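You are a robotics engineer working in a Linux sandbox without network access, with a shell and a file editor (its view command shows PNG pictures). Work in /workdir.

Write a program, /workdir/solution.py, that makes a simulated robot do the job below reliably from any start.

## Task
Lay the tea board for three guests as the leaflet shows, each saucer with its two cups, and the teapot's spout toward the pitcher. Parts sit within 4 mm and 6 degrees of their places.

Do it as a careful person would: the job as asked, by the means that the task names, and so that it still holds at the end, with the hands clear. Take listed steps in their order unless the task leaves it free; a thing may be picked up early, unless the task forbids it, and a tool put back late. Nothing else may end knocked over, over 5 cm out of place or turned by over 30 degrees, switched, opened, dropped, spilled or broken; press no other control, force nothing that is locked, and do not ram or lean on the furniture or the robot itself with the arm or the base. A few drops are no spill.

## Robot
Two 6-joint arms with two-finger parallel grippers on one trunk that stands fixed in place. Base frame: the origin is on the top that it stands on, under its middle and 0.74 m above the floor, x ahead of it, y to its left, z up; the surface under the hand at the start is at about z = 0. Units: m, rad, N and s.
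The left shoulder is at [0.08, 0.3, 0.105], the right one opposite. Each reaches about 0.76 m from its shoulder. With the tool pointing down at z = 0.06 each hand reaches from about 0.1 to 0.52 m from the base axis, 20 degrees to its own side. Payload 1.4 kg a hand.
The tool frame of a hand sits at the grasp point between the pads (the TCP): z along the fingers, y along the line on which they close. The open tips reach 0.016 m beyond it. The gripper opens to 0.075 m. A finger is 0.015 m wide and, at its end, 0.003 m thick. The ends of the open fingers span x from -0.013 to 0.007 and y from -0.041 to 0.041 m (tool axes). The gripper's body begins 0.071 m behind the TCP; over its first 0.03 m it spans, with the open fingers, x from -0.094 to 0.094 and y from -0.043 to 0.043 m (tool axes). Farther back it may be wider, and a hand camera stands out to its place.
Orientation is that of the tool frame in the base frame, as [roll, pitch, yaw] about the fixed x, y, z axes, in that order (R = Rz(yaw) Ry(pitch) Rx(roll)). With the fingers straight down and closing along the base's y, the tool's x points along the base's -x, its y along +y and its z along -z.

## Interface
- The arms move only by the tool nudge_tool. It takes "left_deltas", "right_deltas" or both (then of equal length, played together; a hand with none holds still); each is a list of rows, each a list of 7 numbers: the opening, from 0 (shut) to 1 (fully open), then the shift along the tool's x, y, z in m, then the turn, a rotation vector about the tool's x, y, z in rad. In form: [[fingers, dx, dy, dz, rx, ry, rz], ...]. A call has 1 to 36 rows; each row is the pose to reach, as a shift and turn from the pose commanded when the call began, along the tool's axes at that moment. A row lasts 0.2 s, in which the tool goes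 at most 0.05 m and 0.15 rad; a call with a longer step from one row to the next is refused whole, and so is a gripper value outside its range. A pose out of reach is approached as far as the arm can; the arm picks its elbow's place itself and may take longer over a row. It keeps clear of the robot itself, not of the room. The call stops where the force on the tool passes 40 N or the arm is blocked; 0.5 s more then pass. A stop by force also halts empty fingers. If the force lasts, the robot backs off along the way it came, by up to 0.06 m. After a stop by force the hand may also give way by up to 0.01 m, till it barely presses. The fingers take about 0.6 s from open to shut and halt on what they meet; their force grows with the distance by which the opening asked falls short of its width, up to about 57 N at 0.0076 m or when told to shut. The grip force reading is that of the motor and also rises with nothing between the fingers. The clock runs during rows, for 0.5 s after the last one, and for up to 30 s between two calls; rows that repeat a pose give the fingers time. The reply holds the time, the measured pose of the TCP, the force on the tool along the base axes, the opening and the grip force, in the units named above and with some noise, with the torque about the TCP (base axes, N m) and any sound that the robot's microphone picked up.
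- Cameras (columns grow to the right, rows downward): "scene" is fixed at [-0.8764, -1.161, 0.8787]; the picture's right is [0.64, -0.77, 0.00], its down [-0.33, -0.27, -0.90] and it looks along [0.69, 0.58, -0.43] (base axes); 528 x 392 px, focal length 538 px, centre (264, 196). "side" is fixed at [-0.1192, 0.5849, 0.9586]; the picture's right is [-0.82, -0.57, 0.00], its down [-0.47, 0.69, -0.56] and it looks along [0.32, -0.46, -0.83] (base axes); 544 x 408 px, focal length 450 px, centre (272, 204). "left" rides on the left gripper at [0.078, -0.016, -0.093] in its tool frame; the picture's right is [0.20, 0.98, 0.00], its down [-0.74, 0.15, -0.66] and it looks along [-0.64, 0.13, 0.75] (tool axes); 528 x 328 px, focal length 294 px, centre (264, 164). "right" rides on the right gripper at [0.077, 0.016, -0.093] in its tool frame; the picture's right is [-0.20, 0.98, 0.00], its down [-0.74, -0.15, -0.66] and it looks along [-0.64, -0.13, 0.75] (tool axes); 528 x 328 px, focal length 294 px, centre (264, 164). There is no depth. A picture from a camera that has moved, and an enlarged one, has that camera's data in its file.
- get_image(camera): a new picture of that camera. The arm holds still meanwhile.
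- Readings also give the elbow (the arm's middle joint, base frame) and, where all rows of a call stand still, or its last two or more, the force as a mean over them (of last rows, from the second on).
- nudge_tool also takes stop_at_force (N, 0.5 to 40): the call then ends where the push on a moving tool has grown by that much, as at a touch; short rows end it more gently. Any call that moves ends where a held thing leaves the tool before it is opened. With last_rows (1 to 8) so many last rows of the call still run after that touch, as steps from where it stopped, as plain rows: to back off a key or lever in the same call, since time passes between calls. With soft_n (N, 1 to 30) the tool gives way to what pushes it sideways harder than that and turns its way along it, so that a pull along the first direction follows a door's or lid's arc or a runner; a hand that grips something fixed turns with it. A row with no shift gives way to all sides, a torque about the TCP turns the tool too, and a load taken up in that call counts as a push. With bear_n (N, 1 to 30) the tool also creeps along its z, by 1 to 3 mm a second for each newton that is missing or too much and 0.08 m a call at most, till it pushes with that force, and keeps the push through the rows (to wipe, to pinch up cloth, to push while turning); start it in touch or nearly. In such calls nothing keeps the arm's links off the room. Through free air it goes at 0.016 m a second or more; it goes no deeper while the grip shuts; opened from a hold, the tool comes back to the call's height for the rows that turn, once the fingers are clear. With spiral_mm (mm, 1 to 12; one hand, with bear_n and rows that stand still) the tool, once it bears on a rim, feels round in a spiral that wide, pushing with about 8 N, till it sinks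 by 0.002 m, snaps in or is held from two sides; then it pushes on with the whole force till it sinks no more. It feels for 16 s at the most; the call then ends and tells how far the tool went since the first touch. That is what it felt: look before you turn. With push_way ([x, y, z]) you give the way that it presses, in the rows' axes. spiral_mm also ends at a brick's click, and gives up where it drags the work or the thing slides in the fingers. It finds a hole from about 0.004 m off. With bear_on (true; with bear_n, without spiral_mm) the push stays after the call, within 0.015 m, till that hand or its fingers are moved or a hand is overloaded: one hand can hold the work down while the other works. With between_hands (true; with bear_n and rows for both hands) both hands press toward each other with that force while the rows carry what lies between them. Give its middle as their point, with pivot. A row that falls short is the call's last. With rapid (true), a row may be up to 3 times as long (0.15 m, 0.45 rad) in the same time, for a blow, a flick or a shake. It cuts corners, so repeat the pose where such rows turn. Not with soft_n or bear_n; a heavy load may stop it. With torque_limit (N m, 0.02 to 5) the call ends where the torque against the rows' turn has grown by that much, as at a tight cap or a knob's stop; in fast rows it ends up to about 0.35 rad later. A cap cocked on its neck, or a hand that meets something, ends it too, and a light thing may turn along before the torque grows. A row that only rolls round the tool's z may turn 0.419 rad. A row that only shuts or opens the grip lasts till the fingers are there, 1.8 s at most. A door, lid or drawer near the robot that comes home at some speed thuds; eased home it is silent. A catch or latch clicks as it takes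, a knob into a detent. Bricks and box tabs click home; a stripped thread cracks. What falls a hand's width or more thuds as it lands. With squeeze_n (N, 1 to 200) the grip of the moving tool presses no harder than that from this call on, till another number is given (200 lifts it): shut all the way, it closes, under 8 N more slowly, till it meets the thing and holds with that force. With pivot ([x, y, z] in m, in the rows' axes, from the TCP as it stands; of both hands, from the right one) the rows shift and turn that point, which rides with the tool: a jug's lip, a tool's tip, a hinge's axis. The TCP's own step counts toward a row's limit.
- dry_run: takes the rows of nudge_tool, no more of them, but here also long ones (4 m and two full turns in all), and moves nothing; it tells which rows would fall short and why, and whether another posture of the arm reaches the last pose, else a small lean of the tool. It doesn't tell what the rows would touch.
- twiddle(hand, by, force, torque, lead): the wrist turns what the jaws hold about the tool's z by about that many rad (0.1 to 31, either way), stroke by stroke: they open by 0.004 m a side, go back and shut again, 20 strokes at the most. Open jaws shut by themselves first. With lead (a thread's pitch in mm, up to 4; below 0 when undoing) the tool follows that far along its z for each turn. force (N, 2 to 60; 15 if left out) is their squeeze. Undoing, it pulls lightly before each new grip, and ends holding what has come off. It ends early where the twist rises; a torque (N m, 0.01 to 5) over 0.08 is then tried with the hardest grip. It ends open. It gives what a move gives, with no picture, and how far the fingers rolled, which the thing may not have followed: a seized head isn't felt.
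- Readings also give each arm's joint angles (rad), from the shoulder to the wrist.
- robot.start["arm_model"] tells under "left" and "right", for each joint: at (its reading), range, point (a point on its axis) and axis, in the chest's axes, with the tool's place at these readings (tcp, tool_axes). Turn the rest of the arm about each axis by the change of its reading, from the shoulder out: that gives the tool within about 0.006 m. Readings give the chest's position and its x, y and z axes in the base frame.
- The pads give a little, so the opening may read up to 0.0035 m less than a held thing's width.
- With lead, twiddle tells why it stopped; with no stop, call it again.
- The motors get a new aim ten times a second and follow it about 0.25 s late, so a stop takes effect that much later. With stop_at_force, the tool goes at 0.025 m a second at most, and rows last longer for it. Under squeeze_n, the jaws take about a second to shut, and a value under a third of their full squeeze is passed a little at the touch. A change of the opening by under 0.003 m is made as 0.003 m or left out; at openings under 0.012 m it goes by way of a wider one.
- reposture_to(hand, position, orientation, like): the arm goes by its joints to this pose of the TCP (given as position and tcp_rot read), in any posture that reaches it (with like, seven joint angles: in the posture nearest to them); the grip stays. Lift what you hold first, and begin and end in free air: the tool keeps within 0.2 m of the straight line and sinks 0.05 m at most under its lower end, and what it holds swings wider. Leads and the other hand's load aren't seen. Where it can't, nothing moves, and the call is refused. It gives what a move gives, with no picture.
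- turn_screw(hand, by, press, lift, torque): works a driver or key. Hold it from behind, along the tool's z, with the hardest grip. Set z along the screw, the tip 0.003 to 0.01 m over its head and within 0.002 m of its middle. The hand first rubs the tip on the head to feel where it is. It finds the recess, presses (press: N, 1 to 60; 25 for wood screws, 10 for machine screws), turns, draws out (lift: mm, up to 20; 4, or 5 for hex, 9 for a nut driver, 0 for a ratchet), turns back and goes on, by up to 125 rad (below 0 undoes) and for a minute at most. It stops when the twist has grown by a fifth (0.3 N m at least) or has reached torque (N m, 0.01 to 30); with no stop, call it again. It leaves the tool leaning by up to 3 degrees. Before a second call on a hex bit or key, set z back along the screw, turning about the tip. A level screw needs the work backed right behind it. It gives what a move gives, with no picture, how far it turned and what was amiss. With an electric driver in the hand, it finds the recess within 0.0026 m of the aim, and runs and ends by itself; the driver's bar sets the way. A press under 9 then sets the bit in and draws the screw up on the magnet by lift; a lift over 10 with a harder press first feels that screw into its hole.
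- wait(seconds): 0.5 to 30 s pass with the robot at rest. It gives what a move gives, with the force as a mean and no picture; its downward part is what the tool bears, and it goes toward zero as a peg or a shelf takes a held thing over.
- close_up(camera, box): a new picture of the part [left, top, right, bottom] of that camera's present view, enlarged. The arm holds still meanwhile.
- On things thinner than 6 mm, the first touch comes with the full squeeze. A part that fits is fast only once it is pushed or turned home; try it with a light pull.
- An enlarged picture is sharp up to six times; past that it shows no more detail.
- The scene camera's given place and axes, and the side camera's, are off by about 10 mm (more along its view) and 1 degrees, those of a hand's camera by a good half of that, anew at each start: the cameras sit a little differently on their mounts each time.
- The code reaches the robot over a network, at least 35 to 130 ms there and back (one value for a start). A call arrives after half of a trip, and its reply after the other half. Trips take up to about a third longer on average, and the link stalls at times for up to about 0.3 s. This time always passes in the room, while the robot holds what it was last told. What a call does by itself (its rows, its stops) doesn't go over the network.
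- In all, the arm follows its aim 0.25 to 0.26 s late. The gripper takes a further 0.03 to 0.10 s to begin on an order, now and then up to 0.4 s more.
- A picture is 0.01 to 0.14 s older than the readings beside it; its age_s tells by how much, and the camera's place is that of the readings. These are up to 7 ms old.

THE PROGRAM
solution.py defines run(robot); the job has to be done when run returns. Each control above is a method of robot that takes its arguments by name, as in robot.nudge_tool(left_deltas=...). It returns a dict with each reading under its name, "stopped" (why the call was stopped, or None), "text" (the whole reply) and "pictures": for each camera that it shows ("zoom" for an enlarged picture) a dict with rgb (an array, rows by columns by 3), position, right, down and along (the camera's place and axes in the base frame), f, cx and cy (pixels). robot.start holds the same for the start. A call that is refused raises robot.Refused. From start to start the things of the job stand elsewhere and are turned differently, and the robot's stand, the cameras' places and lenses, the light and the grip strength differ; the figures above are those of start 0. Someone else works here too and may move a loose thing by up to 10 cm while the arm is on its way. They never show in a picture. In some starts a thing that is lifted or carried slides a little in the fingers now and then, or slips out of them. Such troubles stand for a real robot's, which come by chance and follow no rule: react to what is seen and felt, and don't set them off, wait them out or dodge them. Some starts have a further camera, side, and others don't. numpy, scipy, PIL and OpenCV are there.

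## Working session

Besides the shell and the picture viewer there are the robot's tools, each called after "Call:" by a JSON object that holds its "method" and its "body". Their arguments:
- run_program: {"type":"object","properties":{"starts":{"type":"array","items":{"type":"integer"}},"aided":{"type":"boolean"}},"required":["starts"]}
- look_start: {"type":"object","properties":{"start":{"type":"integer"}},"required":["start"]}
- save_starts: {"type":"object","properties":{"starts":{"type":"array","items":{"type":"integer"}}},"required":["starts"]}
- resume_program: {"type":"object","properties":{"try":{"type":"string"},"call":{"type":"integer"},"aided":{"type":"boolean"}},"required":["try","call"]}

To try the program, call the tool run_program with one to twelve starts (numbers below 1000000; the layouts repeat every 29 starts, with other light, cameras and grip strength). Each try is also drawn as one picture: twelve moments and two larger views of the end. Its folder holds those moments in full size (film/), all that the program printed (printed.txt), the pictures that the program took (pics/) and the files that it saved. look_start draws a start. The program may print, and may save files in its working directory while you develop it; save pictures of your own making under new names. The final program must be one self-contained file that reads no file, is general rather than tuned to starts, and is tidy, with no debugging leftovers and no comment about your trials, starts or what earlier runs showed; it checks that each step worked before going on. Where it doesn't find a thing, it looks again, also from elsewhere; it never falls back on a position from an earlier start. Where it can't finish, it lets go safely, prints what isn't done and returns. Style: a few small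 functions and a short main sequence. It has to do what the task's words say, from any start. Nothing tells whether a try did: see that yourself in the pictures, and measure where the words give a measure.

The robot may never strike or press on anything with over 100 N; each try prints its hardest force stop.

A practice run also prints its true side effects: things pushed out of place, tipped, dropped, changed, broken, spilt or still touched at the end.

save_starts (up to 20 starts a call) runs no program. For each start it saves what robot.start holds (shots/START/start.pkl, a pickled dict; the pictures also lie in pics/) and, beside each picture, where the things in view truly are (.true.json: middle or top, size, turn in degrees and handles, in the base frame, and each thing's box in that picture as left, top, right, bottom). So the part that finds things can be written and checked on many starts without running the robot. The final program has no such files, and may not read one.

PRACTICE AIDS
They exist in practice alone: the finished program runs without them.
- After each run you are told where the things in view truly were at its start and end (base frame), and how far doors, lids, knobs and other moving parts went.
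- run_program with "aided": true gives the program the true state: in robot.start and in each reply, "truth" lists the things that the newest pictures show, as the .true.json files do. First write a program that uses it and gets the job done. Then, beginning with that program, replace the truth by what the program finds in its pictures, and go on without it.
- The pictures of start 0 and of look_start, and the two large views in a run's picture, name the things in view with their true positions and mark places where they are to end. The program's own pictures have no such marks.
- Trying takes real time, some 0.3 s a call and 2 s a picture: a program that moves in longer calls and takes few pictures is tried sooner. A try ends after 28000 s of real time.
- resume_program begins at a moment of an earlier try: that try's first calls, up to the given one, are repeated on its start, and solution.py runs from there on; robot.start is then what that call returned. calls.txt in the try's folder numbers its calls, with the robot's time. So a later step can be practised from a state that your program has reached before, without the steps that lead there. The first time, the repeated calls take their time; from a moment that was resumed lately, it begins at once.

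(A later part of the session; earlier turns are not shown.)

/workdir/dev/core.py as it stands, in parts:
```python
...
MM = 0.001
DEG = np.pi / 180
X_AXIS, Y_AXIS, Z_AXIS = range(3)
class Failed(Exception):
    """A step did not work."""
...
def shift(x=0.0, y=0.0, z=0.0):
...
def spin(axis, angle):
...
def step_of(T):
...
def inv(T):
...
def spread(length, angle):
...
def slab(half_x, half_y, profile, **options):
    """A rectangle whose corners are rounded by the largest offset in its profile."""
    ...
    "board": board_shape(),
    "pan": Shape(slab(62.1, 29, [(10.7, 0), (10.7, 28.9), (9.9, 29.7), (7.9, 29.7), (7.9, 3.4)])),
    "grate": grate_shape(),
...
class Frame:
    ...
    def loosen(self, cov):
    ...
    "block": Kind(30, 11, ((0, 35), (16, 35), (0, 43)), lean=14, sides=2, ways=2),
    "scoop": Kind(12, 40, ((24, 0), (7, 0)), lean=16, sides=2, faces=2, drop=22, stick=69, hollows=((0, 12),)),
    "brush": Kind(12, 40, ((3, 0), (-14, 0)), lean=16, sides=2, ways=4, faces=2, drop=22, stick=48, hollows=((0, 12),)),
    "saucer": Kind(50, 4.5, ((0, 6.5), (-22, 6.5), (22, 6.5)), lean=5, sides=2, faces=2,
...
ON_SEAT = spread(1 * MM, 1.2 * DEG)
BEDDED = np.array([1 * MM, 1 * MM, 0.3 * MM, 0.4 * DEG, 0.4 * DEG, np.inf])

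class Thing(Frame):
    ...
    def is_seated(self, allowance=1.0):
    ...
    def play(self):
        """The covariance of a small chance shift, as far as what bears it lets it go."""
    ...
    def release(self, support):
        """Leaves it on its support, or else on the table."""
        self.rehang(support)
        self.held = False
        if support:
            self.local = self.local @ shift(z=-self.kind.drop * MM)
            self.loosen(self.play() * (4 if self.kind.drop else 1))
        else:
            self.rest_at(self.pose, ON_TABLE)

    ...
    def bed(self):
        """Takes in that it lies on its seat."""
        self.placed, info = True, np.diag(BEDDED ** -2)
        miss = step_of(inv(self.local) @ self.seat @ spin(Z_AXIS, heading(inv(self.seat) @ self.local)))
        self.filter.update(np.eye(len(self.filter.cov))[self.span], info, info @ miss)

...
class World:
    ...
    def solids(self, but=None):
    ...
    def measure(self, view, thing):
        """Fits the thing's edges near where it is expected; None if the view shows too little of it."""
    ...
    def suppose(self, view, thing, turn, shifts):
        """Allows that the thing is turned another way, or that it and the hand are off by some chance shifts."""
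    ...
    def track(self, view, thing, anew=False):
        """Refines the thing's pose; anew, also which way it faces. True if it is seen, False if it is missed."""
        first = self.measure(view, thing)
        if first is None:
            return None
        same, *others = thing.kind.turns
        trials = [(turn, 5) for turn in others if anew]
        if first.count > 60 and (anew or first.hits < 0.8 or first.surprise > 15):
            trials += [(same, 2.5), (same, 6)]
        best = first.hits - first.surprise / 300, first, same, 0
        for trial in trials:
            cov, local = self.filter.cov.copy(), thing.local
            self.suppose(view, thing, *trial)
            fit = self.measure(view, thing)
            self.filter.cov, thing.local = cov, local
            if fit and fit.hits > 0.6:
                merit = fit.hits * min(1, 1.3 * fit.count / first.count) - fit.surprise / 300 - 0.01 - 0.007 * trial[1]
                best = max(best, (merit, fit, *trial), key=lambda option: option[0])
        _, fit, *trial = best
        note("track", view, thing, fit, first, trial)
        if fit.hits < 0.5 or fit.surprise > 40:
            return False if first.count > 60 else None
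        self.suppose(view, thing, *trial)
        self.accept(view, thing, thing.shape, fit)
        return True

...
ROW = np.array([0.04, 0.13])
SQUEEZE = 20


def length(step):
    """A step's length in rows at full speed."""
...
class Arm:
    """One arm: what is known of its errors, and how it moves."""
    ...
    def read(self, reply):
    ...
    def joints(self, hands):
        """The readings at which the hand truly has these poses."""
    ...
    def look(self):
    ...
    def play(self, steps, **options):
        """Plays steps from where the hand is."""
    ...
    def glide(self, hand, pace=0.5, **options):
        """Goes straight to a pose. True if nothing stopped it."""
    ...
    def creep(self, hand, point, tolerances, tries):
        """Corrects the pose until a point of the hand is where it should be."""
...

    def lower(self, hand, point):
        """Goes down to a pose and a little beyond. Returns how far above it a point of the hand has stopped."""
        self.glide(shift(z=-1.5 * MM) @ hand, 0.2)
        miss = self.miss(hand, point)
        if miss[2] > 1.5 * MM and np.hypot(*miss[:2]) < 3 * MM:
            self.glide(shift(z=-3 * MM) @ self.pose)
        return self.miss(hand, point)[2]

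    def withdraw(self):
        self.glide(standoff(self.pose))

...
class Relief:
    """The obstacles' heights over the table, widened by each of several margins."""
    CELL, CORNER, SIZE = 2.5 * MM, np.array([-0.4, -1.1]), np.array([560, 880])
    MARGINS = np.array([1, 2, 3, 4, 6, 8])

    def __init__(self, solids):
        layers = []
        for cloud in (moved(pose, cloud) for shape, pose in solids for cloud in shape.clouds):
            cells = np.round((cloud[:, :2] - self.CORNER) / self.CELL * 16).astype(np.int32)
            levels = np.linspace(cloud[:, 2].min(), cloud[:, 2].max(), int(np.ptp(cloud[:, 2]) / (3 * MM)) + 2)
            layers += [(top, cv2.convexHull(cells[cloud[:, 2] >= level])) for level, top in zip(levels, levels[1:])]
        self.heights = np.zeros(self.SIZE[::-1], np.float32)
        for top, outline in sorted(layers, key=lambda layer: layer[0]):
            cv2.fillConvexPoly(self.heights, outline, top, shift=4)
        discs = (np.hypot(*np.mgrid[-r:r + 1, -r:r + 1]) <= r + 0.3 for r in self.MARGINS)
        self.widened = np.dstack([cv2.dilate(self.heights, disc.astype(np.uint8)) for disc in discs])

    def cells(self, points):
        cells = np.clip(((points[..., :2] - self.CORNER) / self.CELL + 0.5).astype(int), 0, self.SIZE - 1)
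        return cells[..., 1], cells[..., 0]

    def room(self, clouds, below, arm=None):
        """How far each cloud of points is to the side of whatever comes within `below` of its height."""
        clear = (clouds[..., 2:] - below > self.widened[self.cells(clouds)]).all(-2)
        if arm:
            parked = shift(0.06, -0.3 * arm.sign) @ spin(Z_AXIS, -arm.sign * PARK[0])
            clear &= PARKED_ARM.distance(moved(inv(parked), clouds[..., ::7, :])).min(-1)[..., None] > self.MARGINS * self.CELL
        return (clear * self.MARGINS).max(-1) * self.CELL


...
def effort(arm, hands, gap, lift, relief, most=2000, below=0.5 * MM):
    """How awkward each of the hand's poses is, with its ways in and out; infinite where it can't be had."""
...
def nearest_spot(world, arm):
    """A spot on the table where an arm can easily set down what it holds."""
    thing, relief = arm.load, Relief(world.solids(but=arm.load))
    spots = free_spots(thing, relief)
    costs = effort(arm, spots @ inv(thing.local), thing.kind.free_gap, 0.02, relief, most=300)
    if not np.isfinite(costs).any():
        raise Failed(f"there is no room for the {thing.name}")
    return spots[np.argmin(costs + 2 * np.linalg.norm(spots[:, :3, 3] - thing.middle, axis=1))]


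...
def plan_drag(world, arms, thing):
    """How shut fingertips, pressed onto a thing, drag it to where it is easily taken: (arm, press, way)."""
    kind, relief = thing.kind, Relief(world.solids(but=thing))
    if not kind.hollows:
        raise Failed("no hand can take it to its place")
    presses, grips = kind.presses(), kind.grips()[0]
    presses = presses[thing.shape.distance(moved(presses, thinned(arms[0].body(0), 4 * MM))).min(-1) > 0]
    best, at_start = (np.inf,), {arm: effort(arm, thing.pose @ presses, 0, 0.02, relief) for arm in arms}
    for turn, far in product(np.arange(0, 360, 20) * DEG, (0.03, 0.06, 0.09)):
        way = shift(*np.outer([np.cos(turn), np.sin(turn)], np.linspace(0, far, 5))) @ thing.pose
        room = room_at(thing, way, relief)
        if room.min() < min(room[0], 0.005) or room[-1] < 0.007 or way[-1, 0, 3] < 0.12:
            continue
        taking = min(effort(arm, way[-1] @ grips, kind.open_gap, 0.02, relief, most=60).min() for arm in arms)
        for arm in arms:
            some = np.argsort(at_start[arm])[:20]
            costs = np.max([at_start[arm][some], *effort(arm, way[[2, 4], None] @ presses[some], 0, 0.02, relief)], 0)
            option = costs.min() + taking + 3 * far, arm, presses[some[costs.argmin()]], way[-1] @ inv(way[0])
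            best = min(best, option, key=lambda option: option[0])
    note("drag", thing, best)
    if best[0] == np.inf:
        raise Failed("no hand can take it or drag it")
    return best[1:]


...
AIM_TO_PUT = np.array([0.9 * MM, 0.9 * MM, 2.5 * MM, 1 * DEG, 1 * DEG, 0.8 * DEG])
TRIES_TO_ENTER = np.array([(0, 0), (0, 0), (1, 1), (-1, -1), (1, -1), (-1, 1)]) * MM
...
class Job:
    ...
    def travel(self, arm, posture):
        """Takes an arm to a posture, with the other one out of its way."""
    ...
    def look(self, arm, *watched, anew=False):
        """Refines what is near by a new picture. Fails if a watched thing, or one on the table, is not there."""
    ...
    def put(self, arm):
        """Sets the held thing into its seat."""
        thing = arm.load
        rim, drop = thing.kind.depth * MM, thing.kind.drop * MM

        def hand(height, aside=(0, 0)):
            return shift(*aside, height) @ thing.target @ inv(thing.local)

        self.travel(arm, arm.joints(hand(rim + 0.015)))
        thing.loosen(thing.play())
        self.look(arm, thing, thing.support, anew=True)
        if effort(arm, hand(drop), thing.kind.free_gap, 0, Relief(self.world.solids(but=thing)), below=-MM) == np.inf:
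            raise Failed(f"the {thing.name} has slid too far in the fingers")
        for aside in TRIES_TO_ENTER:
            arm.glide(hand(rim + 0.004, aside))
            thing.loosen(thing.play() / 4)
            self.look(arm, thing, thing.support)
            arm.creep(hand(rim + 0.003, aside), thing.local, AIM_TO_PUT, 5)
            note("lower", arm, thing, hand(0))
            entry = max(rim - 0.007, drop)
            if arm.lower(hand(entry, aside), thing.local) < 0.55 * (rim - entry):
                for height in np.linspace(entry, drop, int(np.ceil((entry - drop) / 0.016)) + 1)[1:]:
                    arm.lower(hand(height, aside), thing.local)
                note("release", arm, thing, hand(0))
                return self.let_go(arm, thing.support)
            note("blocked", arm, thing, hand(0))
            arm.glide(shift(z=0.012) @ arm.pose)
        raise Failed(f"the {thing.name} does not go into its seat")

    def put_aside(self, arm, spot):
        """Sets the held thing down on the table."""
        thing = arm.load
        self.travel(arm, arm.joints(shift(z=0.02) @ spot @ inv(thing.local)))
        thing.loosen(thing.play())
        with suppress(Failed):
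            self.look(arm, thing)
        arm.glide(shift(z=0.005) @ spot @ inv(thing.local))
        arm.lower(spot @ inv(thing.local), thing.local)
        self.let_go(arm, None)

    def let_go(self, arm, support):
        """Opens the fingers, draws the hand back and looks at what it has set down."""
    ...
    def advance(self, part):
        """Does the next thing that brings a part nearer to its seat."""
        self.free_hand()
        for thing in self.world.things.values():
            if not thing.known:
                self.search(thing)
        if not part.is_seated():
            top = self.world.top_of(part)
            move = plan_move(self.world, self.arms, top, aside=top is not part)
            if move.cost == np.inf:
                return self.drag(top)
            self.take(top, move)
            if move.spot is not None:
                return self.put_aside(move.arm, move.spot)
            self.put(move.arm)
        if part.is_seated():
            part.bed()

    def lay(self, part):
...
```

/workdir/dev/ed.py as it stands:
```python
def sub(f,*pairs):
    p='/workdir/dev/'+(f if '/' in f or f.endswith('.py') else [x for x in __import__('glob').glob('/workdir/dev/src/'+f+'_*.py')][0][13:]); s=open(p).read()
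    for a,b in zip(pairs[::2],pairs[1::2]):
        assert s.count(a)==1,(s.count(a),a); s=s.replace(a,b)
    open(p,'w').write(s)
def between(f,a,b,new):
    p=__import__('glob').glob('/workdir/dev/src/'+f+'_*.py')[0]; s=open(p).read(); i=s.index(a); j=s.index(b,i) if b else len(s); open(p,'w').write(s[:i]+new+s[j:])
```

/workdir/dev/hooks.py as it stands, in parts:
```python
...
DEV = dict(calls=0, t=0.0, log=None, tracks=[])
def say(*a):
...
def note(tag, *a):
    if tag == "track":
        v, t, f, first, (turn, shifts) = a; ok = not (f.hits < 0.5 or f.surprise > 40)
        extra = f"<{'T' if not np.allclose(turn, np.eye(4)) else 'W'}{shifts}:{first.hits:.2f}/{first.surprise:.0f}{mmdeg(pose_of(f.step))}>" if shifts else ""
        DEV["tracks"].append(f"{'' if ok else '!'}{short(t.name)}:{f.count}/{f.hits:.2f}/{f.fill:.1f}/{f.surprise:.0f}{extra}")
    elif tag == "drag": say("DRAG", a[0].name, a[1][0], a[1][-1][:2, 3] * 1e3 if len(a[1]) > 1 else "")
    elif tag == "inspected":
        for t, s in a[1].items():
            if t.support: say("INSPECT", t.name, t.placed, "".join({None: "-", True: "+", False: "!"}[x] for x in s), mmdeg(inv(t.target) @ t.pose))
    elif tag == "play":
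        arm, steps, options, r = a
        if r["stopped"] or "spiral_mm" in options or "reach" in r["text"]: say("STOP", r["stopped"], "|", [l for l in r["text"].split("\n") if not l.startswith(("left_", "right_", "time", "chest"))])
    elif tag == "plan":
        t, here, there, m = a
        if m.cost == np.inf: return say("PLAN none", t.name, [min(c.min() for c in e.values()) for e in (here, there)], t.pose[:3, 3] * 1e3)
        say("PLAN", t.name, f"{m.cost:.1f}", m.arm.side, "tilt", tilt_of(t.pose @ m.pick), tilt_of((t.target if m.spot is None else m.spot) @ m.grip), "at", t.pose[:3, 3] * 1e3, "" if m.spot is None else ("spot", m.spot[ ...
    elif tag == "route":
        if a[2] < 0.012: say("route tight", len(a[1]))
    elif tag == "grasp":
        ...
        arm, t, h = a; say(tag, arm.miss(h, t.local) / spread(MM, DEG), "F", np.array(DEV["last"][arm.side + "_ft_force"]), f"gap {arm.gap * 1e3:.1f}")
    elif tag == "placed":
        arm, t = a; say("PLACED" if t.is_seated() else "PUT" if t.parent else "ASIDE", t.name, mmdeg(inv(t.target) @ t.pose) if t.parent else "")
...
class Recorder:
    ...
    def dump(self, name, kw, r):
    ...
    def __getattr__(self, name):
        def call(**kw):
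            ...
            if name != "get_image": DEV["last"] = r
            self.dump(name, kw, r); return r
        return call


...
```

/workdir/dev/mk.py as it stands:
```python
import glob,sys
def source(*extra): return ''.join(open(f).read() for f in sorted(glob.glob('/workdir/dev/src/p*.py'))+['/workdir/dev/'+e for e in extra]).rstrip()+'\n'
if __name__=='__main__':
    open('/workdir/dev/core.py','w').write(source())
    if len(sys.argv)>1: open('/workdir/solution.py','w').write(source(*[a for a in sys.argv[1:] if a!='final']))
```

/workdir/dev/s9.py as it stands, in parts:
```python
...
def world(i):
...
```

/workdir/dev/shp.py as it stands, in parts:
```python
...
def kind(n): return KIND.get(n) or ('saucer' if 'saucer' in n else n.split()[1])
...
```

```bash
cd /workdir/dev; cp -r src src_ctx6; cat > e3.py <<'EOF'
from ed import *
sub('p2b','slab(62.1, 29, [(10.7, 0), (10.7, 28.9), (9.9, 29.7), (7.9, 29.7), (7.9, 3.4)])','slab(62, 29, [(10.7, 0), (10.7, 29.4), (7.9, 29.4), (7.9, 3.4)])') if 0 else None
sub('p2','slab(62.1, 29, [(10.7, 0), (10.7, 28.9), (9.9, 29.7), (7.9, 29.7), (7.9, 3.4)])','slab(62, 29, [(10.7, 0), (10.7, 29.4), (7.9, 29.4), (7.9, 3.4)])') if 'slab(62.1, 29, [(10.7' in open('src/p2_shapes.py').read() else sub('p2b','slab(62.1, 29, [(10.7, 0), (10.7, 28.9), (9.9, 29.7), (7.9, 29.7), (7.9, 3.4)])','slab(62, 29, [(10.7, 0), (10.7, 29.4), (7.9, 29.4), (7.9, 3.4)])')
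sub('p6','((24, 0), (7, 0))','((24, 3.5), (7, 3.5))','((3, 0), (-14, 0))','((3, 3.5), (-14, 3.5))',
'''            self.loosen(self.play() * (4 if self.kind.drop else 1))
''','''            self.loosen(self.play() * (25 if self.kind.drop else 4))
            self.bed()
''',
'''        self.placed, info = True, np.diag(BEDDED ** -2)
''','''        info = np.diag(BEDDED ** -2)
''',
'BEDDED = np.array([1 * MM, 1 * MM,','BEDDED = np.array([0.6 * MM, 0.6 * MM,')
between('p6','        same, *others = thing.kind.turns','        note("track"','''        same, *others = thing.kind.turns
        trials = [(same, 2.5), (same, 6)] if first.count > 60 and (anew or first.hits < 0.8 or first.surprise > 15) else []
        options = [(first, same, 0)]
        for trial in trials + [(turn, 5) for turn in others if anew]:
            cov, local = self.filter.cov.copy(), thing.local
            self.suppose(view, thing, *trial)
            fit = self.measure(view, thing)
            self.filter.cov, thing.local = cov, local
            options += [(fit, *trial)] if fit and fit.hits > 0.6 else []
        merits, turned, shifts = np.transpose([
            (fit.hits * min(1, 1.3 * fit.count / first.count) - max(fit.surprise - 12, 0) / 200, turn is not same, shifts)
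            for fit, turn, shifts in options])
        if merits.max() < merits[turned == 0].max() + 0.03:
            merits -= turned + 0.032 * np.sqrt(shifts)
        fit, *trial = options[merits.argmax()]
''')
between('p7','    def lower(self','    def withdraw','''    def lower(self, hand, point, wriggle=False):
        """Goes down to a pose, in growing circles while it is held up. True if a point of the hand gets there."""
        self.glide(hand, 0.2)
        aim, pivot = hand, shift(*(hand @ point)[:3, 3])
        for radius in (2.2 * MM, 3.5 * MM, 5 * MM)[:2 + wriggle]:
            miss = self.miss(hand, point)
            if miss[2] > HELD_UP or wriggle:
                x, y, turn = CIRCLE.T * radius
                circle = shift(x - miss[0] / 2, y - miss[1] / 2) @ pivot @ spin(Z_AXIS, turn / 0.12) @ inv(pivot) @ aim
                self.play([step_of(step) for step in inv(aim) @ circle])
                note("circle", self, radius, miss, self.miss(hand, point))
                aim, wriggle = circle[-1], False
        arrived, push = self.miss(hand, point)[2] < HELD_UP, step_of(inv(aim) @ self.pose)
        if np.linalg.norm(push[:3]) > HELD_UP:
            self.play([push])
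        return arrived

''')
sub('p7','SQUEEZE = 20\n','''SQUEEZE = 20
HELD_UP = 2.3 * MM
CIRCLE = np.array([(np.cos(t), np.sin(t), np.sin(2 * t)) for t in np.arange(9) * np.pi / 4] + [(0, 0, 0)])
''')
sub('p8','MARGINS = np.array([1, 2, 3, 4, 6, 8])','MARGINS = np.array([0.3, 1, 2, 3, 4, 6, 8])',
'np.hypot(*np.mgrid[-r:r + 1, -r:r + 1]) <= r + 0.3','np.hypot(*np.mgrid[-8:9, -8:9]) <= r + 0.3',
'costs = effort(arm, spots @ inv(thing.local),','costs = effort(arm, shift(z=4 * MM) @ spots @ inv(thing.local),',
'    if not kind.hollows:','    if thing.parent or not kind.hollows:')
between('p9','        self.travel(arm, arm.joints(hand(rim + 0.015)))','    def put_aside','''        self.travel(arm, arm.joints(hand(rim + 0.015)))
        self.look(arm, thing, thing.support, anew=True)
        if effort(arm, hand(drop), thing.kind.free_gap, 0, Relief(self.world.solids(but=thing)), below=-MM) == np.inf:
            raise Failed(f"the {thing.name} has slid too far in the fingers")
        for aside in TRIES_TO_ENTER:
            arm.glide(hand(rim + 0.004, aside))
            self.look(arm, thing, thing.support)
            arm.creep(hand(rim + 0.003, aside), thing.local, AIM_TO_PUT, 5)
            note("lower", arm, thing, hand(0))
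            if arm.lower(hand(rim - 4.5 * MM, aside), thing.local, wriggle=True):
                for height in (*np.arange(rim - 0.01, drop + 0.003, -0.014), drop - 1 * MM):
                    arm.lower(shift(z=-arm.miss(hand(height), thing.local)[2]) @ arm.pose, thing.local)
                note("release", arm, thing, hand(0))
                return self.let_go(arm, thing.support)
            note("blocked", arm, thing, hand(0))
            arm.glide(shift(z=0.008) @ arm.pose)
            thing.loosen(thing.play())
        raise Failed(f"the {thing.name} does not go into its seat")

''')
sub('p9','''        thing.loosen(thing.play())
        with suppress(Failed):
            self.look(arm, thing)
''','''        with suppress(Failed):
            self.look(arm, thing)
''','arm.lower(spot @ inv(thing.local), thing.local)','arm.glide(shift(z=-1 * MM) @ spot @ inv(thing.local), 0.2)',
'''        if part.is_seated():
            part.bed()
''','''        part.placed = part.is_seated()
''')
sub('hooks.py','''    elif tag == "placed":''','''    elif tag == "circle": say("   circle", f"{a[1] * 1e3:.1f}", a[2][:3] * 1e3, a[3] / spread(MM, DEG), "F", np.array(DEV["last"][a[0].side + "_ft_force"]))
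    elif tag == "placed":''','''            self.dump(name, kw, r); return r''','''            self.dump(name, kw, r)
            if DEV["t"] > 1500: raise TimeoutError("dev limit")
            return r''')
EOF
python e3.py && python mk.py hooks.py && grep -n '"pan": Shape' core.py
```

```text
340:    "pan": Shape(slab(62, 29, [(10.7, 0), (10.7, 29.4), (7.9, 29.4), (7.9, 3.4)])),
```

```bash
cd /workdir/dev; cat > e3.py <<'EOF'
from ed import *
sub('p9','''            raise Failed(f"the {thing.name} has slid too far in the fingers")
''','''            raise Failed(f"the {thing.name} has slid too far in the fingers")
        if length(step_of(inv(arm.pose) @ hand(rim + 0.015))) > 1.5:
            self.travel(arm, arm.joints(hand(rim + 0.015)))
''')
EOF
python e3.py && python mk.py hooks.py
```

```text
(no output)
```

Call:
{"method": "run_program", "body": {"starts": [1,2], "aided": true}}

```text
start 1: the program ran to its end; ended at 808 s after 522 calls; force stops 0; side effects: none; picture: runs/022_start1/film.png
truly, at the start (base frame, m): drip pan middle [0.219, -0.392, 0.015], turned 138.0 degrees; bamboo grate middle [0.353, -0.359, 0.009], turned -86.0 degrees; clay teapot middle [0.458, -0.374, 0.031], turned -83.0 degrees; teapot infuser middle [0.333, -0.596, 0.024], turned -152.0 degrees; clay lid middle [0.518, -0.562, 0.016], turned -24.0 degrees; sharing pitcher middle [0.341, -0.498, 0.033], turned -101.0 degrees; copper strainer middle [0.598, -0.469, 0.01], turned -58.0 degrees; tool block middle [0.249, -0.499, 0.025], turned 107.0 degrees; bamboo scoop middle [0.521, -0.011, 0.006], turned 4.0 degrees; pot brush middle [0.517, -0.195, 0.006], turned -178.0 degrees; green oblong saucer middle [0.195, -0.047, 0.008], turned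 -10.0 degrees; green tasting cup middle [0.199, 0.12, 0.015], turned 102.0 degrees; green aroma cup middle [0.494, 0.291, 0.025], turned -70.0 degrees; white oblong saucer middle [0.105, 0.109, 0.008], turned 60.0 degrees; white tasting cup middle [0.377, 0.189, 0.015], turned 27.0 degrees; white aroma cup middle [0.674, 0.226, 0.025], turned -50.0 degrees
truly, at the end (base frame, m): drip pan middle [0.418, -0.075, 0.023], turned -90.0 degrees; bamboo grate middle [0.419, -0.075, 0.041], turned 90.0 degrees; clay teapot middle [0.419, -0.077, 0.076], turned -89.0 degrees; teapot infuser middle [0.419, -0.076, 0.092], turned -63.0 degrees; clay lid middle [0.419, -0.077, 0.125], turned 36.0 degrees; sharing pitcher middle [0.417, -0.218, 0.053], turned -90.0 degrees; copper strainer middle [0.418, -0.219, 0.089], turned -30.0 degrees; tool block middle [0.416, 0.04, 0.039], turned 89.0 degrees; bamboo scoop middle [0.434, 0.04, 0.093], turned -91.0 degrees; pot brush middle [0.399, 0.041, 0.089], turned -91.0 degrees; green oblong saucer middle [0.316, 0.013, 0.029], turned -90.0 degrees; green tasting cup middle [0.316, -0.009, 0.046], turned 132.0 degrees; green aroma cup middle [0.316, 0.039, 0.056], turned -130.0 degrees; white oblong saucer middle [0.316, -0.1, 0.029], turned -90.0 degrees; white tasting cup middle [0.317, -0.122, 0.046], turned -31.0 degrees; white aroma cup middle [0.316, -0.074, 0.056], turned -140.0 degrees
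The tea board is laid.

start 2: the program ran to its end; ended at 866 s after 585 calls; force stops 0; side effects: none; picture: runs/022_start2/film.png
truly, at the start (base frame, m): drip pan middle [0.144, -0.135, 0.015], turned -8.0 degrees; bamboo grate middle [0.369, -0.164, 0.009], turned -94.0 degrees; clay teapot middle [0.463, -0.182, 0.031], turned -82.0 degrees; teapot infuser middle [0.669, -0.2, 0.024], turned -128.0 degrees; clay lid middle [0.23, -0.399, 0.016], turned -66.0 degrees; sharing pitcher middle [0.553, -0.124, 0.033], turned -79.0 degrees; copper strainer middle [0.411, -0.334, 0.01], turned -142.0 degrees; tool block middle [0.268, -0.226, 0.025], turned -41.0 degrees; bamboo scoop middle [0.542, 0.17, 0.006], turned -2.0 degrees; pot brush middle [0.542, 0.017, 0.006], turned 170.0 degrees; green oblong saucer middle [0.176, 0.178, 0.008], turned 112.0 degrees; green tasting cup middle [0.457, 0.386, 0.015], turned -27.0 degrees; green aroma cup middle [0.38, 0.399, 0.025], turned 38.0 degrees; white oblong saucer middle [0.117, 0.425, 0.008], turned 7.0 degrees; white tasting cup middle [0.322, 0.487, 0.015], turned 143.0 degrees; white aroma cup middle [0.279, 0.392, 0.025], turned -84.0 degrees
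truly, at the end (base frame, m): drip pan middle [0.417, 0.124, 0.023], turned -90.0 degrees; bamboo grate middle [0.418, 0.124, 0.041], turned -90.0 degrees; clay teapot middle [0.419, 0.122, 0.076], turned -86.0 degrees; teapot infuser middle [0.419, 0.125, 0.092], turned -65.0 degrees; clay lid middle [0.418, 0.125, 0.125], turned -3.0 degrees; sharing pitcher middle [0.417, -0.017, 0.053], turned -89.0 degrees; copper strainer middle [0.416, -0.018, 0.089], turned -82.0 degrees; tool block middle [0.418, 0.24, 0.039], turned 90.0 degrees; bamboo scoop middle [0.435, 0.24, 0.093], turned -90.0 degrees; pot brush middle [0.399, 0.24, 0.089], turned -90.0 degrees; green oblong saucer middle [0.316, 0.213, 0.029], turned -90.0 degrees; green tasting cup middle [0.315, 0.192, 0.046], turned -118.0 degrees; green aroma cup middle [0.317, 0.24, 0.056], turned 1.0 degrees; white oblong saucer middle [0.314, 0.1, 0.029], turned -90.0 degrees; white tasting cup middle [0.314, 0.078, 0.046], turned 51.0 degrees; white aroma cup middle [0.315, 0.127, 0.056], turned -143.0 degrees
Stopped: gave up on the blue tasting cup: the fingers can't get at the blue tasting cup
Not in place: blue tasting cup
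```

```bash
cd /workdir; grep -v "^      see" runs/022_start1/log.txt | grep -v " find " | cut -c1-170
```

```text
[40 58s] PLAN pan 0.8 right tilt 15 15 at [ 215.  -389.3   -0. ] 
[45 94s] grasp [-0.7 -0.4  0.1 -0.  -0.2 -0.3]
[52 106s] lower [ 0.4 -0.6 19.6 -0.2  0.  -0.1] F [ 0.3  0.9 -0.1] gap 57.6
[54 109s]    circle 2.2 [-0.1  0.4  0.6] [0.4 0.3 0.  0.4 0.4 0. ] F [ 0.8  0.3 -0.3]
[57 114s]    circle 2.2 [-0.7 -0.5  2.3] [-0.6 -0.3  2.4  0.1  0.3  0. ] F [1.6 1.3 9.1]
[58 117s]    circle 3.5 [-0.6 -0.3  2.4] [-0.2 -0.5  2.6  0.2  0.2  0.1] F [2.1 1.5 8.2]
[59 117s] release [ 0.2 -0.2  1.9  0.7  0.3  0.1] F [-5.  -2.2  0.2] gap 57.6
[62 120s] PLACED pan [ 0.4  0.3  0.2 -0.3 -0.3 -0. ]
[62 120s] PLAN grate 0.8 right tilt 15 15 at [ 348.3 -355.4   -0. ] 
[68 131s] grasp [-0.8 -0.8 -1.6 -0.1  0.2  0.1]
[77 145s] lower [-0.1 -0.2  8.1  0.1  0.   0.1] F [ 0.4  0.7 -0.9] gap 57.6
[79 148s]    circle 2.2 [ 1.2 -0.1  1.9] [ 0.9 -0.8  0.2 -0.3 -0.  -0.2] F [2.2 1.7 0.6]
[80 149s] release [ 0.6 -0.5  0.2 -0.3 -0.  -0.2] F [2.7 1.5 0.9] gap 57.6
[83 152s] PLACED grate [ 0.5  0.4  0.   0.3  0.  -0.3]
[83 152s] PLAN teapot 0.9 right tilt 30 30 at [ 453.1 -368.5   -0.1] 
[88 159s] grasp [ 0.3 -1.  -0.6  0.2 -0.2 -0.2]
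[95 169s] lower [-0.4 -0.6  7.2 -0.2  0.1  0. ] F [ 2.2  2.3 -0.4] gap 51.2
[97 173s]    circle 2.2 [0.3 0.2 1.2] [ 0.1 -0.1  0.5  0.4 -0.3 -0.4] F [ 0.8  1.2 -1. ]
[98 174s] release [ 0.8 -0.1  0.3  0.4 -0.4 -0.6] F [1.6 1.2 1.2] gap 51.2
[101 176s] PLACED teapot [-0.2  0.4  0.  -0.6  0.1 -0.4]
[101 176s] PLAN infuser 0.8 right tilt 20 20 at [ 328.6 -593.8   -0. ] 
[107 184s] grasp [-0.7 -0.   0.2 -0.2 -0.3  0.3]
[117 198s] lower [-0.4 -0.1 40.1 -0.1  0.1  0.2] F [-1.2 -1.6 -1.4] gap 51.2
[119 201s]    circle 2.2 [-0.6 -0.1 -1.4] [-0.7 -1.4 -1.   0.1  0.3 -0.4] F [3.1 2.2 1. ]
[122 205s] release [ 1.2 -1.5  0.6  0.1  0.3 -0.4] F [3.2 1.5 3.4] gap 51.2
[125 207s] PLACED infuser [ 0.3  0.3  0.   0.1 -0.1 -0.5]
[125 207s] PLAN lid 0.9 right tilt 25 25 at [ 512.3 -559.8   -0. ] 
[130 214s] grasp [-0.5 -0.2 -0.6  0.   0.   0.1]
[141 227s] lower [ 0.4  0.7 10.3  0.2  0.  -0.1] F [ 2.1  1.3 -0.2] gap 13.8
[143 231s]    circle 2.2 [-0.4 -1.3 -1. ] [ 0.7  0.6  1.   0.3 -0.1 -0.1] F [2.1 2.3 1.3]
[144 232s] release [-0.1 -0.8 -0.9  0.   0.1 -0.2] F [1.9 1.8 4.2] gap 13.8
[147 234s] PLACED lid [ 0.5 -0.4 -0.2  0.1 -0.1 -0.3]
[147 234s] PLAN pitcher 0.8 right tilt 15 15 at [ 335.3 -495.6    0.1] 
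[152 242s] grasp [ 1.3  0.3 -0.6  0.5  0.1  0.3]
[159 252s] lower [ 0.   0.1  8.1 -0.1 -0.  -0.4] F [-2.3 -0.5 -1.9] gap 56.6
[161 256s]    circle 2.2 [ 0.2 -1.3  0.2] [-0.5 -0.3 -0.4 -0.   0.3 -0.6] F [ 3.7  0.6 -0.3]
[162 257s] release [-0.7  0.3 -0.3 -0.   0.3 -0.5] F [3.6 0.8 1.7] gap 56.6
[165 260s] PLACED pitcher [-0.6  0.3 -0.1  0.1 -0.1 -0.3]
[165 260s] PLAN strainer 0.9 right tilt 30 30 at [ 592.3 -467.1   -0.1] 
[171 267s] grasp [ 0.1 -1.1  0.6 -0.1 -0.1  0. ]
[178 277s] lower [-0.1 -0.1  9.8  0.  -0.2  0.1] F [ 1.5 -0.4  1. ] gap 55.7
[180 280s]    circle 2.2 [-0.5 -0.   0.1] [ 0.6  0.4 -0.7 -0.  -0.  -0.5] F [ 2.6 -0.3  0.9]
[181 282s] release [ 0.9  0.8  0.6  0.2 -0.  -0.4] F [0.6 0.8 3.8] gap 55.7
[184 284s] PLACED strainer [-0.2 -0.4 -0.  -0.1  0.  -0.6]
[184 284s] PLAN block 0.9 right tilt 25 25 at [ 242.6 -496.1    0.1] 
[189 291s] grasp [-0.1 -0.5  0.3  0.3 -0.1  0.1]
[196 304s] lower [ 0.  -0.5 14.  -0.1  0.1  0.3] F [3.7 4.8 0.9] gap 29.1
[198 308s]    circle 2.2 [-0.5 -0.2  0.1] [ 0.8  0.6  2.6  0.3 -0.2 -0.1] F [-2.4 -2.8 -0.9]
[199 310s]    circle 3.5 [0.8 0.6 2.6] [-0.4  0.4  0.7  0.4 -0.1  0. ] F [3.  2.8 0.6]
[200 312s] release [ 0.3  0.   0.4  0.4 -0.1 -0.1] F [4.3 4.2 0.6] gap 29.1
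[203 314s] PLACED block [-0.3  0.1 -0.1  0.1  0.  -0.2]
[203 314s] PLAN scoop 3.1 left tilt 35 35 at [519.3 -76.3   5.8] ('spot', array([269.2, 111.3]))
[209 332s] grasp [-0.4 -0.1  1.1  0.1  0.1  0. ]
[218 343s] ASIDE scoop 
[218 343s] PLAN scoop 1.7 left tilt -40 50 at [269.6 110.9   6.1] 
[225 356s] grasp [ 0.2 -0.1  1.8 -0.1 -0.1  0.1]
[236 370s] lower [ 0.9 -1.1 46.4 -0.4 -0.2  0.1] F [ 2.3 -3.2  0.7] gap 11.2
[238 374s]    circle 2.2 [-0.7  0.4  1.2] [ 0.2  0.9 -1.8  0.3  0.3 -0.2] F [ 1.  -2.3  0.8]
[240 376s] release [-0.3  0.2 22.   0.1  0.2 -0.2] F [-0.5  0.1  0.8] gap 11.2
[243 379s] PLACED scoop [ 0.5  0.2 -0.1  0.   0.2  2.4]
[243 379s] PLAN brush 1.9 right tilt -40 50 at [ 508.9 -124.     5.8] 
[249 394s] grasp [ 0.3 -1.   1.4 -0.1 -0.1 -0.1]
[260 409s] lower [ 0.1 -0.3 42.5  0.4 -0.2 -0.1] F [2.2 3.1 1.4] gap 11.5
[262 413s]    circle 2.2 [0.1 1.  3.2] [ 2.2  0.8  2.3  0.1 -0.2 -0. ] F [0.1 2.3 2.5]
[265 417s]    circle 2.2 [ 4.6 -1.3  7.4] [ 3.  -1.   6.2 -0.2 -1.5 -0.5] F [-0.5 -0.8  4.2]
[266 420s]    circle 3.5 [ 3.  -1.   6.2] [-1.4 -1.3 -1.1 -0.3 -0.6 -0.3] F [2.7 5.1 0.6]
[268 421s] release [ 2.9  0.1 22.4 -0.  -1.2 -0.6] F [2.1 1.9 0.5] gap 11.5
[271 424s] PLACED brush [ 0.2  0.2  0.4 -0.1  0.2 -2. ]
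[271 424s] PLAN green saucer 1.4 right tilt 10 10 at [187.9 -42.4  -0. ] 
[277 435s] grasp [ 0.3 -1.5 -0.1 -0.3  0.2 -0.1]
[283 444s] lower [ 0.4  0.6  8.5 -0.   0.  -0.3] F [1.4 3.3 0. ] gap 49.6
[285 448s]    circle 2.2 [ 1.  -0.3  0.7] [ 1.3 -0.2  0.9  0.1  0.1 -0.2] F [0.9 0.7 0.5]
[286 449s] release [ 1.  -0.3  0.3  0.1  0.1 -0.2] F [0.6 1.4 5.1] gap 49.6
[289 452s] PLACED green saucer [-0.3  0.9  0.3 -0.1  0.1  0.1]
[289 452s] PLAN white saucer 2.9 right tilt -5 -5 at [ 97.7 114.4   0. ] ('spot', array([ 463. , -354.5]))
[294 459s] grasp [ 0.7 -0.2  1.6  0.2 -0.1 -0.3]
[304 475s] ASIDE white saucer 
[304 475s] PLAN white saucer 0.8 right tilt 0 0 at [ 464.  -354.6    0.1] 
[310 486s] grasp [-0.2 -0.3 -0.3 -0.1  0.1 -0. ]
[317 497s] lower [ 0.4  0.1  7.1  0.1 -0.1 -0.1] F [1.1 0.8 0.5] gap 49.6
[319 501s]    circle 2.2 [ 0.  -0.7  1.6] [ 0.7  0.   1.   0.2 -0.1 -0.1] F [0.4 2.7 4.1]
[320 502s] release [ 1.  -0.4  0.5 -0.1 -0.3 -0.1] F [1.2 2.7 7.7] gap 49.6
[323 504s] PLACED white saucer [-0.2  0.7  0.2  0.1  0.1  0.1]
[323 504s] PLAN blue saucer 1.5 right tilt 35 35 at [229.6 266.5   0.1] 
[330 514s] grasp [-0.4  0.1  0.7 -0.1 -0.1 -0.2]
[338 526s] lower [-0.7  0.2  8.   0.2  0.2  0.1] F [ 0.   0.2 -1.4] gap 49.3
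[340 530s]    circle 2.2 [-0.2  0.1  1.3] [-0.4 -0.9  1.  -0.1  0.5 -0.4] F [ 2.2 -0.5  0.8]
[341 531s] release [-0.6 -0.6  0.5 -0.1  0.4 -0.3] F [ 1.6 -0.9  6.4] gap 49.3
[344 533s] PLACED blue saucer [ 0.1  0.2  0.2  0.1  0.1 -0.1]
[344 533s] PLAN green aroma cup 0.8 left tilt 15 15 at [485.8 299.6   0. ] 
[350 547s] grasp [-1.1 -0.5 -0.4 -0.3 -0.1  0.2]
[357 556s] lower [-0.3  0.4  7.9  0.2 -0.1 -0.1] F [ 0.4 -1.3 -0.2] gap 30.1
[359 560s]    circle 2.2 [0.4 0.  0.6] [-0.  -0.2  0.7 -0.2  0.  -0.2] F [ 1.5 -2.8  4.4]
[360 561s] release [ 0.  -0.7  0.8 -0.4 -0.1 -0.3] F [ 2.3 -1.4  8.2] gap 30.1
[363 564s] PLACED green aroma cup [ 0.5  0.1  0.2 -0.3  0.2 -0.3]
[363 564s] PLAN white aroma cup 1.2 left tilt 40 40 at [668.1 236.6   0. ] 
[368 571s] grasp [ 0.5 -0.4 -1.4 -0.  -0.2 -0. ]
[375 583s] lower [ 0.2 -0.3  7.5  0.1 -0.1  0. ] F [ 0.9 -1.8  0. ] gap 30.1
[377 586s]    circle 2.2 [ 0.4 -0.6  0.3] [-2.2 -0.4  0.5 -0.9  0.2 -0.2] F [ 3.4 -1.2 -0.6]
[378 588s] release [-2.3 -1.5  0.9 -1.   0.  -0.2] F [ 0.5 -0.8 -0.2] gap 30.1
[381 590s] PLACED white aroma cup [ 0.2 -0.2  0.1 -0.   0.4 -0.3]
[381 590s] PLAN blue aroma cup 1.3 left tilt 35 35 at [344.6 351.9  -0. ] 
[386 600s] grasp [-0.6 -1.6 -0.7 -0.1  0.2 -0.1]
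[396 615s] lower [ 0.5  0.1  9.1 -0.   0.1 -0.1] F [ 4.  -6.7  0.6] gap 30.1
[398 618s]    circle 2.2 [-0.8 -0.3  1.1] [-0.8 -0.4  1.2 -0.  -0.2 -0.4] F [ 2.9 -5.3  1.9]
[399 620s] release [-0.9 -0.5  0.9 -0.1 -0.3 -0.4] F [-1.9  1.6 -0.4] gap 30.1
[402 622s] PLACED blue aroma cup [ 0.3 -0.2  0.1 -0.1  0.2 -0.4]
[402 622s] PLAN green tasting cup 0.9 left tilt 20 20 at [191.6 126.   -0.1] 
[407 629s] grasp [-0.7 -0.4 -0.   0.   0.1 -0.2]
[416 640s] lower [-0.4 -0.7  7.6  0.   0.  -0. ] F [ 0.  -0.5 -0.1] gap 45.1
[418 643s]    circle 2.2 [-0.3  1.   1.4] [-0.1 -1.   0.4 -0.1  0.2 -0.1] F [ 3.1 -2.7  0.9]
[419 644s] release [ 0.1 -0.4  0.6 -0.2  0.1 -0. ] F [ 2.2 -3.2  3. ] gap 45.1
[422 647s] PLACED green tasting cup [0.3 0.1 0.1 0.2 0.1 0.1]
[422 647s] PLAN white tasting cup 1.0 left tilt 25 25 at [370.2 195.4   0.1] 
[428 655s] grasp [ 0.1 -0.6 -1.2 -0.1 -0.1 -0.1]
[434 665s] lower [-0.2  0.6  8.8  0.4 -0.2  0.3] F [ 3.3 -4.2  0.3] gap 45.8
[436 669s]    circle 2.2 [-0.7 -0.7  0.4] [ 0.6 -0.6 -0.1 -0.4 -0.   0.4] F [ 3.4 -3.7  0.7]
[437 670s] release [ 0.4 -0.8  0.2 -0.5  0.   0.4] F [ 3.  -4.6  2.3] gap 45.8
[440 672s] PLACED white tasting cup [0.2 0.4 0.1 0.1 0.1 0.4]
[440 672s] PLAN blue tasting cup 1.5 right tilt 50 50 at [488.7 192.2  -0.1] 
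[447 692s] grasp [ 0.8 -0.3  0.8 -0.1  0.1 -0.3]
[454 703s] lower [-0.2 -0.4  8.3 -0.1 -0.1  0.1] F [-0.3  1.   1.2] gap 45.1
[456 707s]    circle 2.2 [-0.3  0.2  0.1] [0.6 1.9 1.2 0.5 0.4 0.2] F [ 1.2 -1.8 -0.2]
[457 708s] release [0.3 1.7 0.2 0.5 0.3 0.2] F [-0.2 -1.8  5.6] gap 45.1
[460 710s] PLACED blue tasting cup [-0.3  0.3  0.1 -0.1 -0.   0.1]
[469 730s] INSPECT pan True +++- [-0.1  0.1 -0.5 -0.  -0.3 -0.2]
[469 730s] INSPECT grate True ++++ [-0.8  0.9  0.4 -0.9  0.9 -0.5]
[469 730s] INSPECT teapot True ++-+ [ 1.1  0.4 -0.4  0.1  0.2  1.6]
[469 730s] INSPECT infuser True ++-- [ 0.7  0.1 -0.   0.2 -0.2 -0.6]
[469 730s] INSPECT lid True ++-+ [ 0.8 -0.5 -0.1  0.1  0.1  0.3]
[469 730s] INSPECT pitcher True -+++ [-0.2  0.2 -0.5  0.4 -0.  -0.4]
[469 730s] INSPECT strainer True -+++ [-0.3 -0.4 -0.1 -0.2  0.  -0.4]
[469 730s] INSPECT block True ++-- [-0.4  0.1 -0.9  0.1  0.2 -0.8]
[469 730s] INSPECT scoop True ++-- [ 0.1 -0.5  1.1 -0.2 -0.1 -0.8]
[469 730s] INSPECT brush True ++-- [ 0.3  0.5  0.5 -0.   0.1 -0.6]
[469 730s] INSPECT green saucer True ++-+ [-0.5  0.7  0.7 -0.2  0.4  0.1]
[469 730s] INSPECT white saucer True ++++ [-0.1  0.8  0.8 -0.2  0.  -0.1]
[469 730s] INSPECT blue saucer False -+++ [-0.3  0.4  1.5 -3.   2.6  0.8]
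[469 730s] INSPECT green aroma cup True -+-- [ 0.3 -0.1  0.2 -0.4  0.8 -0.4]
[469 730s] INSPECT white aroma cup True ++-+ [ 0.8 -0.9 -0.7 -0.6  0.4 -0. ]
[469 730s] INSPECT blue aroma cup True -+++ [ 0.1 -0.5  0.3 -0.1  0.6 -0.7]
[469 730s] INSPECT green tasting cup True ++-- [-0.   0.2  0.2  0.2  0.   0.1]
[469 730s] INSPECT white tasting cup True ++++ [ 0.3  0.7 -0.1  0.2  0.2 -0.4]
[469 730s] INSPECT blue tasting cup True --++ [-0.7 -0.3  0.5  2.2 -3.1  0.1]
[469 730s] PLAN blue aroma cup 2.7 right tilt 26 30 at [ 309.8 -180.6   33.1] ('spot', array([362.7, 174.4]))
[475 739s] grasp [-0.4 -0.1 -0.8  0.1  0.1  0.7]
[484 752s] ASIDE blue aroma cup 
[484 752s] PLAN blue aroma cup 1.1 right tilt 30 29 at [364.4 174.5   0. ] 
[491 759s] grasp [ 1.3  2.8  4.8  0.4 -0.9 -0. ]
[492 760s] TROUBLE blue aroma cup the fingers can't get at the blue aroma cup
[492 760s] PLAN blue aroma cup 1.1 right tilt 30 29 at [364.7 174.7  -0. ] 
[499 767s] grasp [-0.3 -0.4 -1.2 -0.   0.1 -0.1]
[506 777s] lower [-0.2  0.1  7.5  0.1  0.1  0.2] F [2.2 1.4 1.5] gap 31.0
[508 781s]    circle 2.2 [ 0.9 -0.1 -0.1] [ 1.2 -1.2 -0.6 -0.1 -0.3 -0.4] F [1.9 1.  2.8]
[509 782s] release [ 1.1 -1.2 -0.3 -0.  -0.6 -0.4] F [0.3 0.8 4.9] gap 31.0
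[512 784s] PLACED blue aroma cup [-0.1  0.1  0.1 -0.   0.  -0.4]
[521 803s] INSPECT pan True +++- [-0.1  0.1 -0.5  0.  -0.3 -0.2]
[521 803s] INSPECT grate True ++++ [-0.5  1.1  0.3 -0.5  0.3 -0.4]
[521 803s] INSPECT teapot True ++-+ [ 1.1  0.4 -0.4  0.1  0.3  1.6]
[521 803s] INSPECT infuser True +--- [ 0.7  0.1 -0.   0.2 -0.2 -0.4]
[521 803s] INSPECT lid True +--+ [ 0.8 -0.4 -0.1  0.1  0.1  0.1]
[521 803s] INSPECT pitcher True -+++ [-0.2  0.2 -0.5  0.5 -0.1 -0.3]
[521 803s] INSPECT strainer True -+++ [-0.4 -0.4 -0.1 -0.2  0.1 -0.3]
[521 803s] INSPECT block True ++-- [-0.5  0.1 -0.9  0.1  0.2 -0.8]
[521 803s] INSPECT scoop True +--- [ 0.1 -0.5  1.1 -0.2 -0.1 -0.9]
[521 803s] INSPECT brush True +--- [ 0.3  0.6  0.5 -0.1  0.  -0.5]
[521 803s] INSPECT green saucer True ++-+ [-0.2  0.7  0.7 -0.2  0.3  0.1]
[521 803s] INSPECT white saucer True ++++ [ 0.3  1.5  1.4 -0.2  0.2 -1. ]
[521 803s] INSPECT blue saucer True -+++ [ 0.3  0.3  0.9 -0.6  0.3  0.3]
[521 803s] INSPECT green aroma cup True ++-- [ 0.4 -0.1  0.1 -0.5  0.8 -0.3]
[521 803s] INSPECT white aroma cup True ++-+ [ 1.  -0.9 -0.4 -0.5 -0.2 -0.4]
[521 803s] INSPECT blue aroma cup True -++- [-0.  -0.   0.1 -0.1  0.1 -0.2]
[521 803s] INSPECT green tasting cup True ++-- [-0.1  0.2  0.2  0.1 -0.   0.2]
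[521 803s] INSPECT white tasting cup True ++++ [ 0.2  0.7  0.   0.3  0.1 -7.1]
[521 803s] INSPECT blue tasting cup True --++ [-1.   0.7  0.3  0.6 -0.4 -0.5]
[522 808s] END real 1004 cpu 111
```

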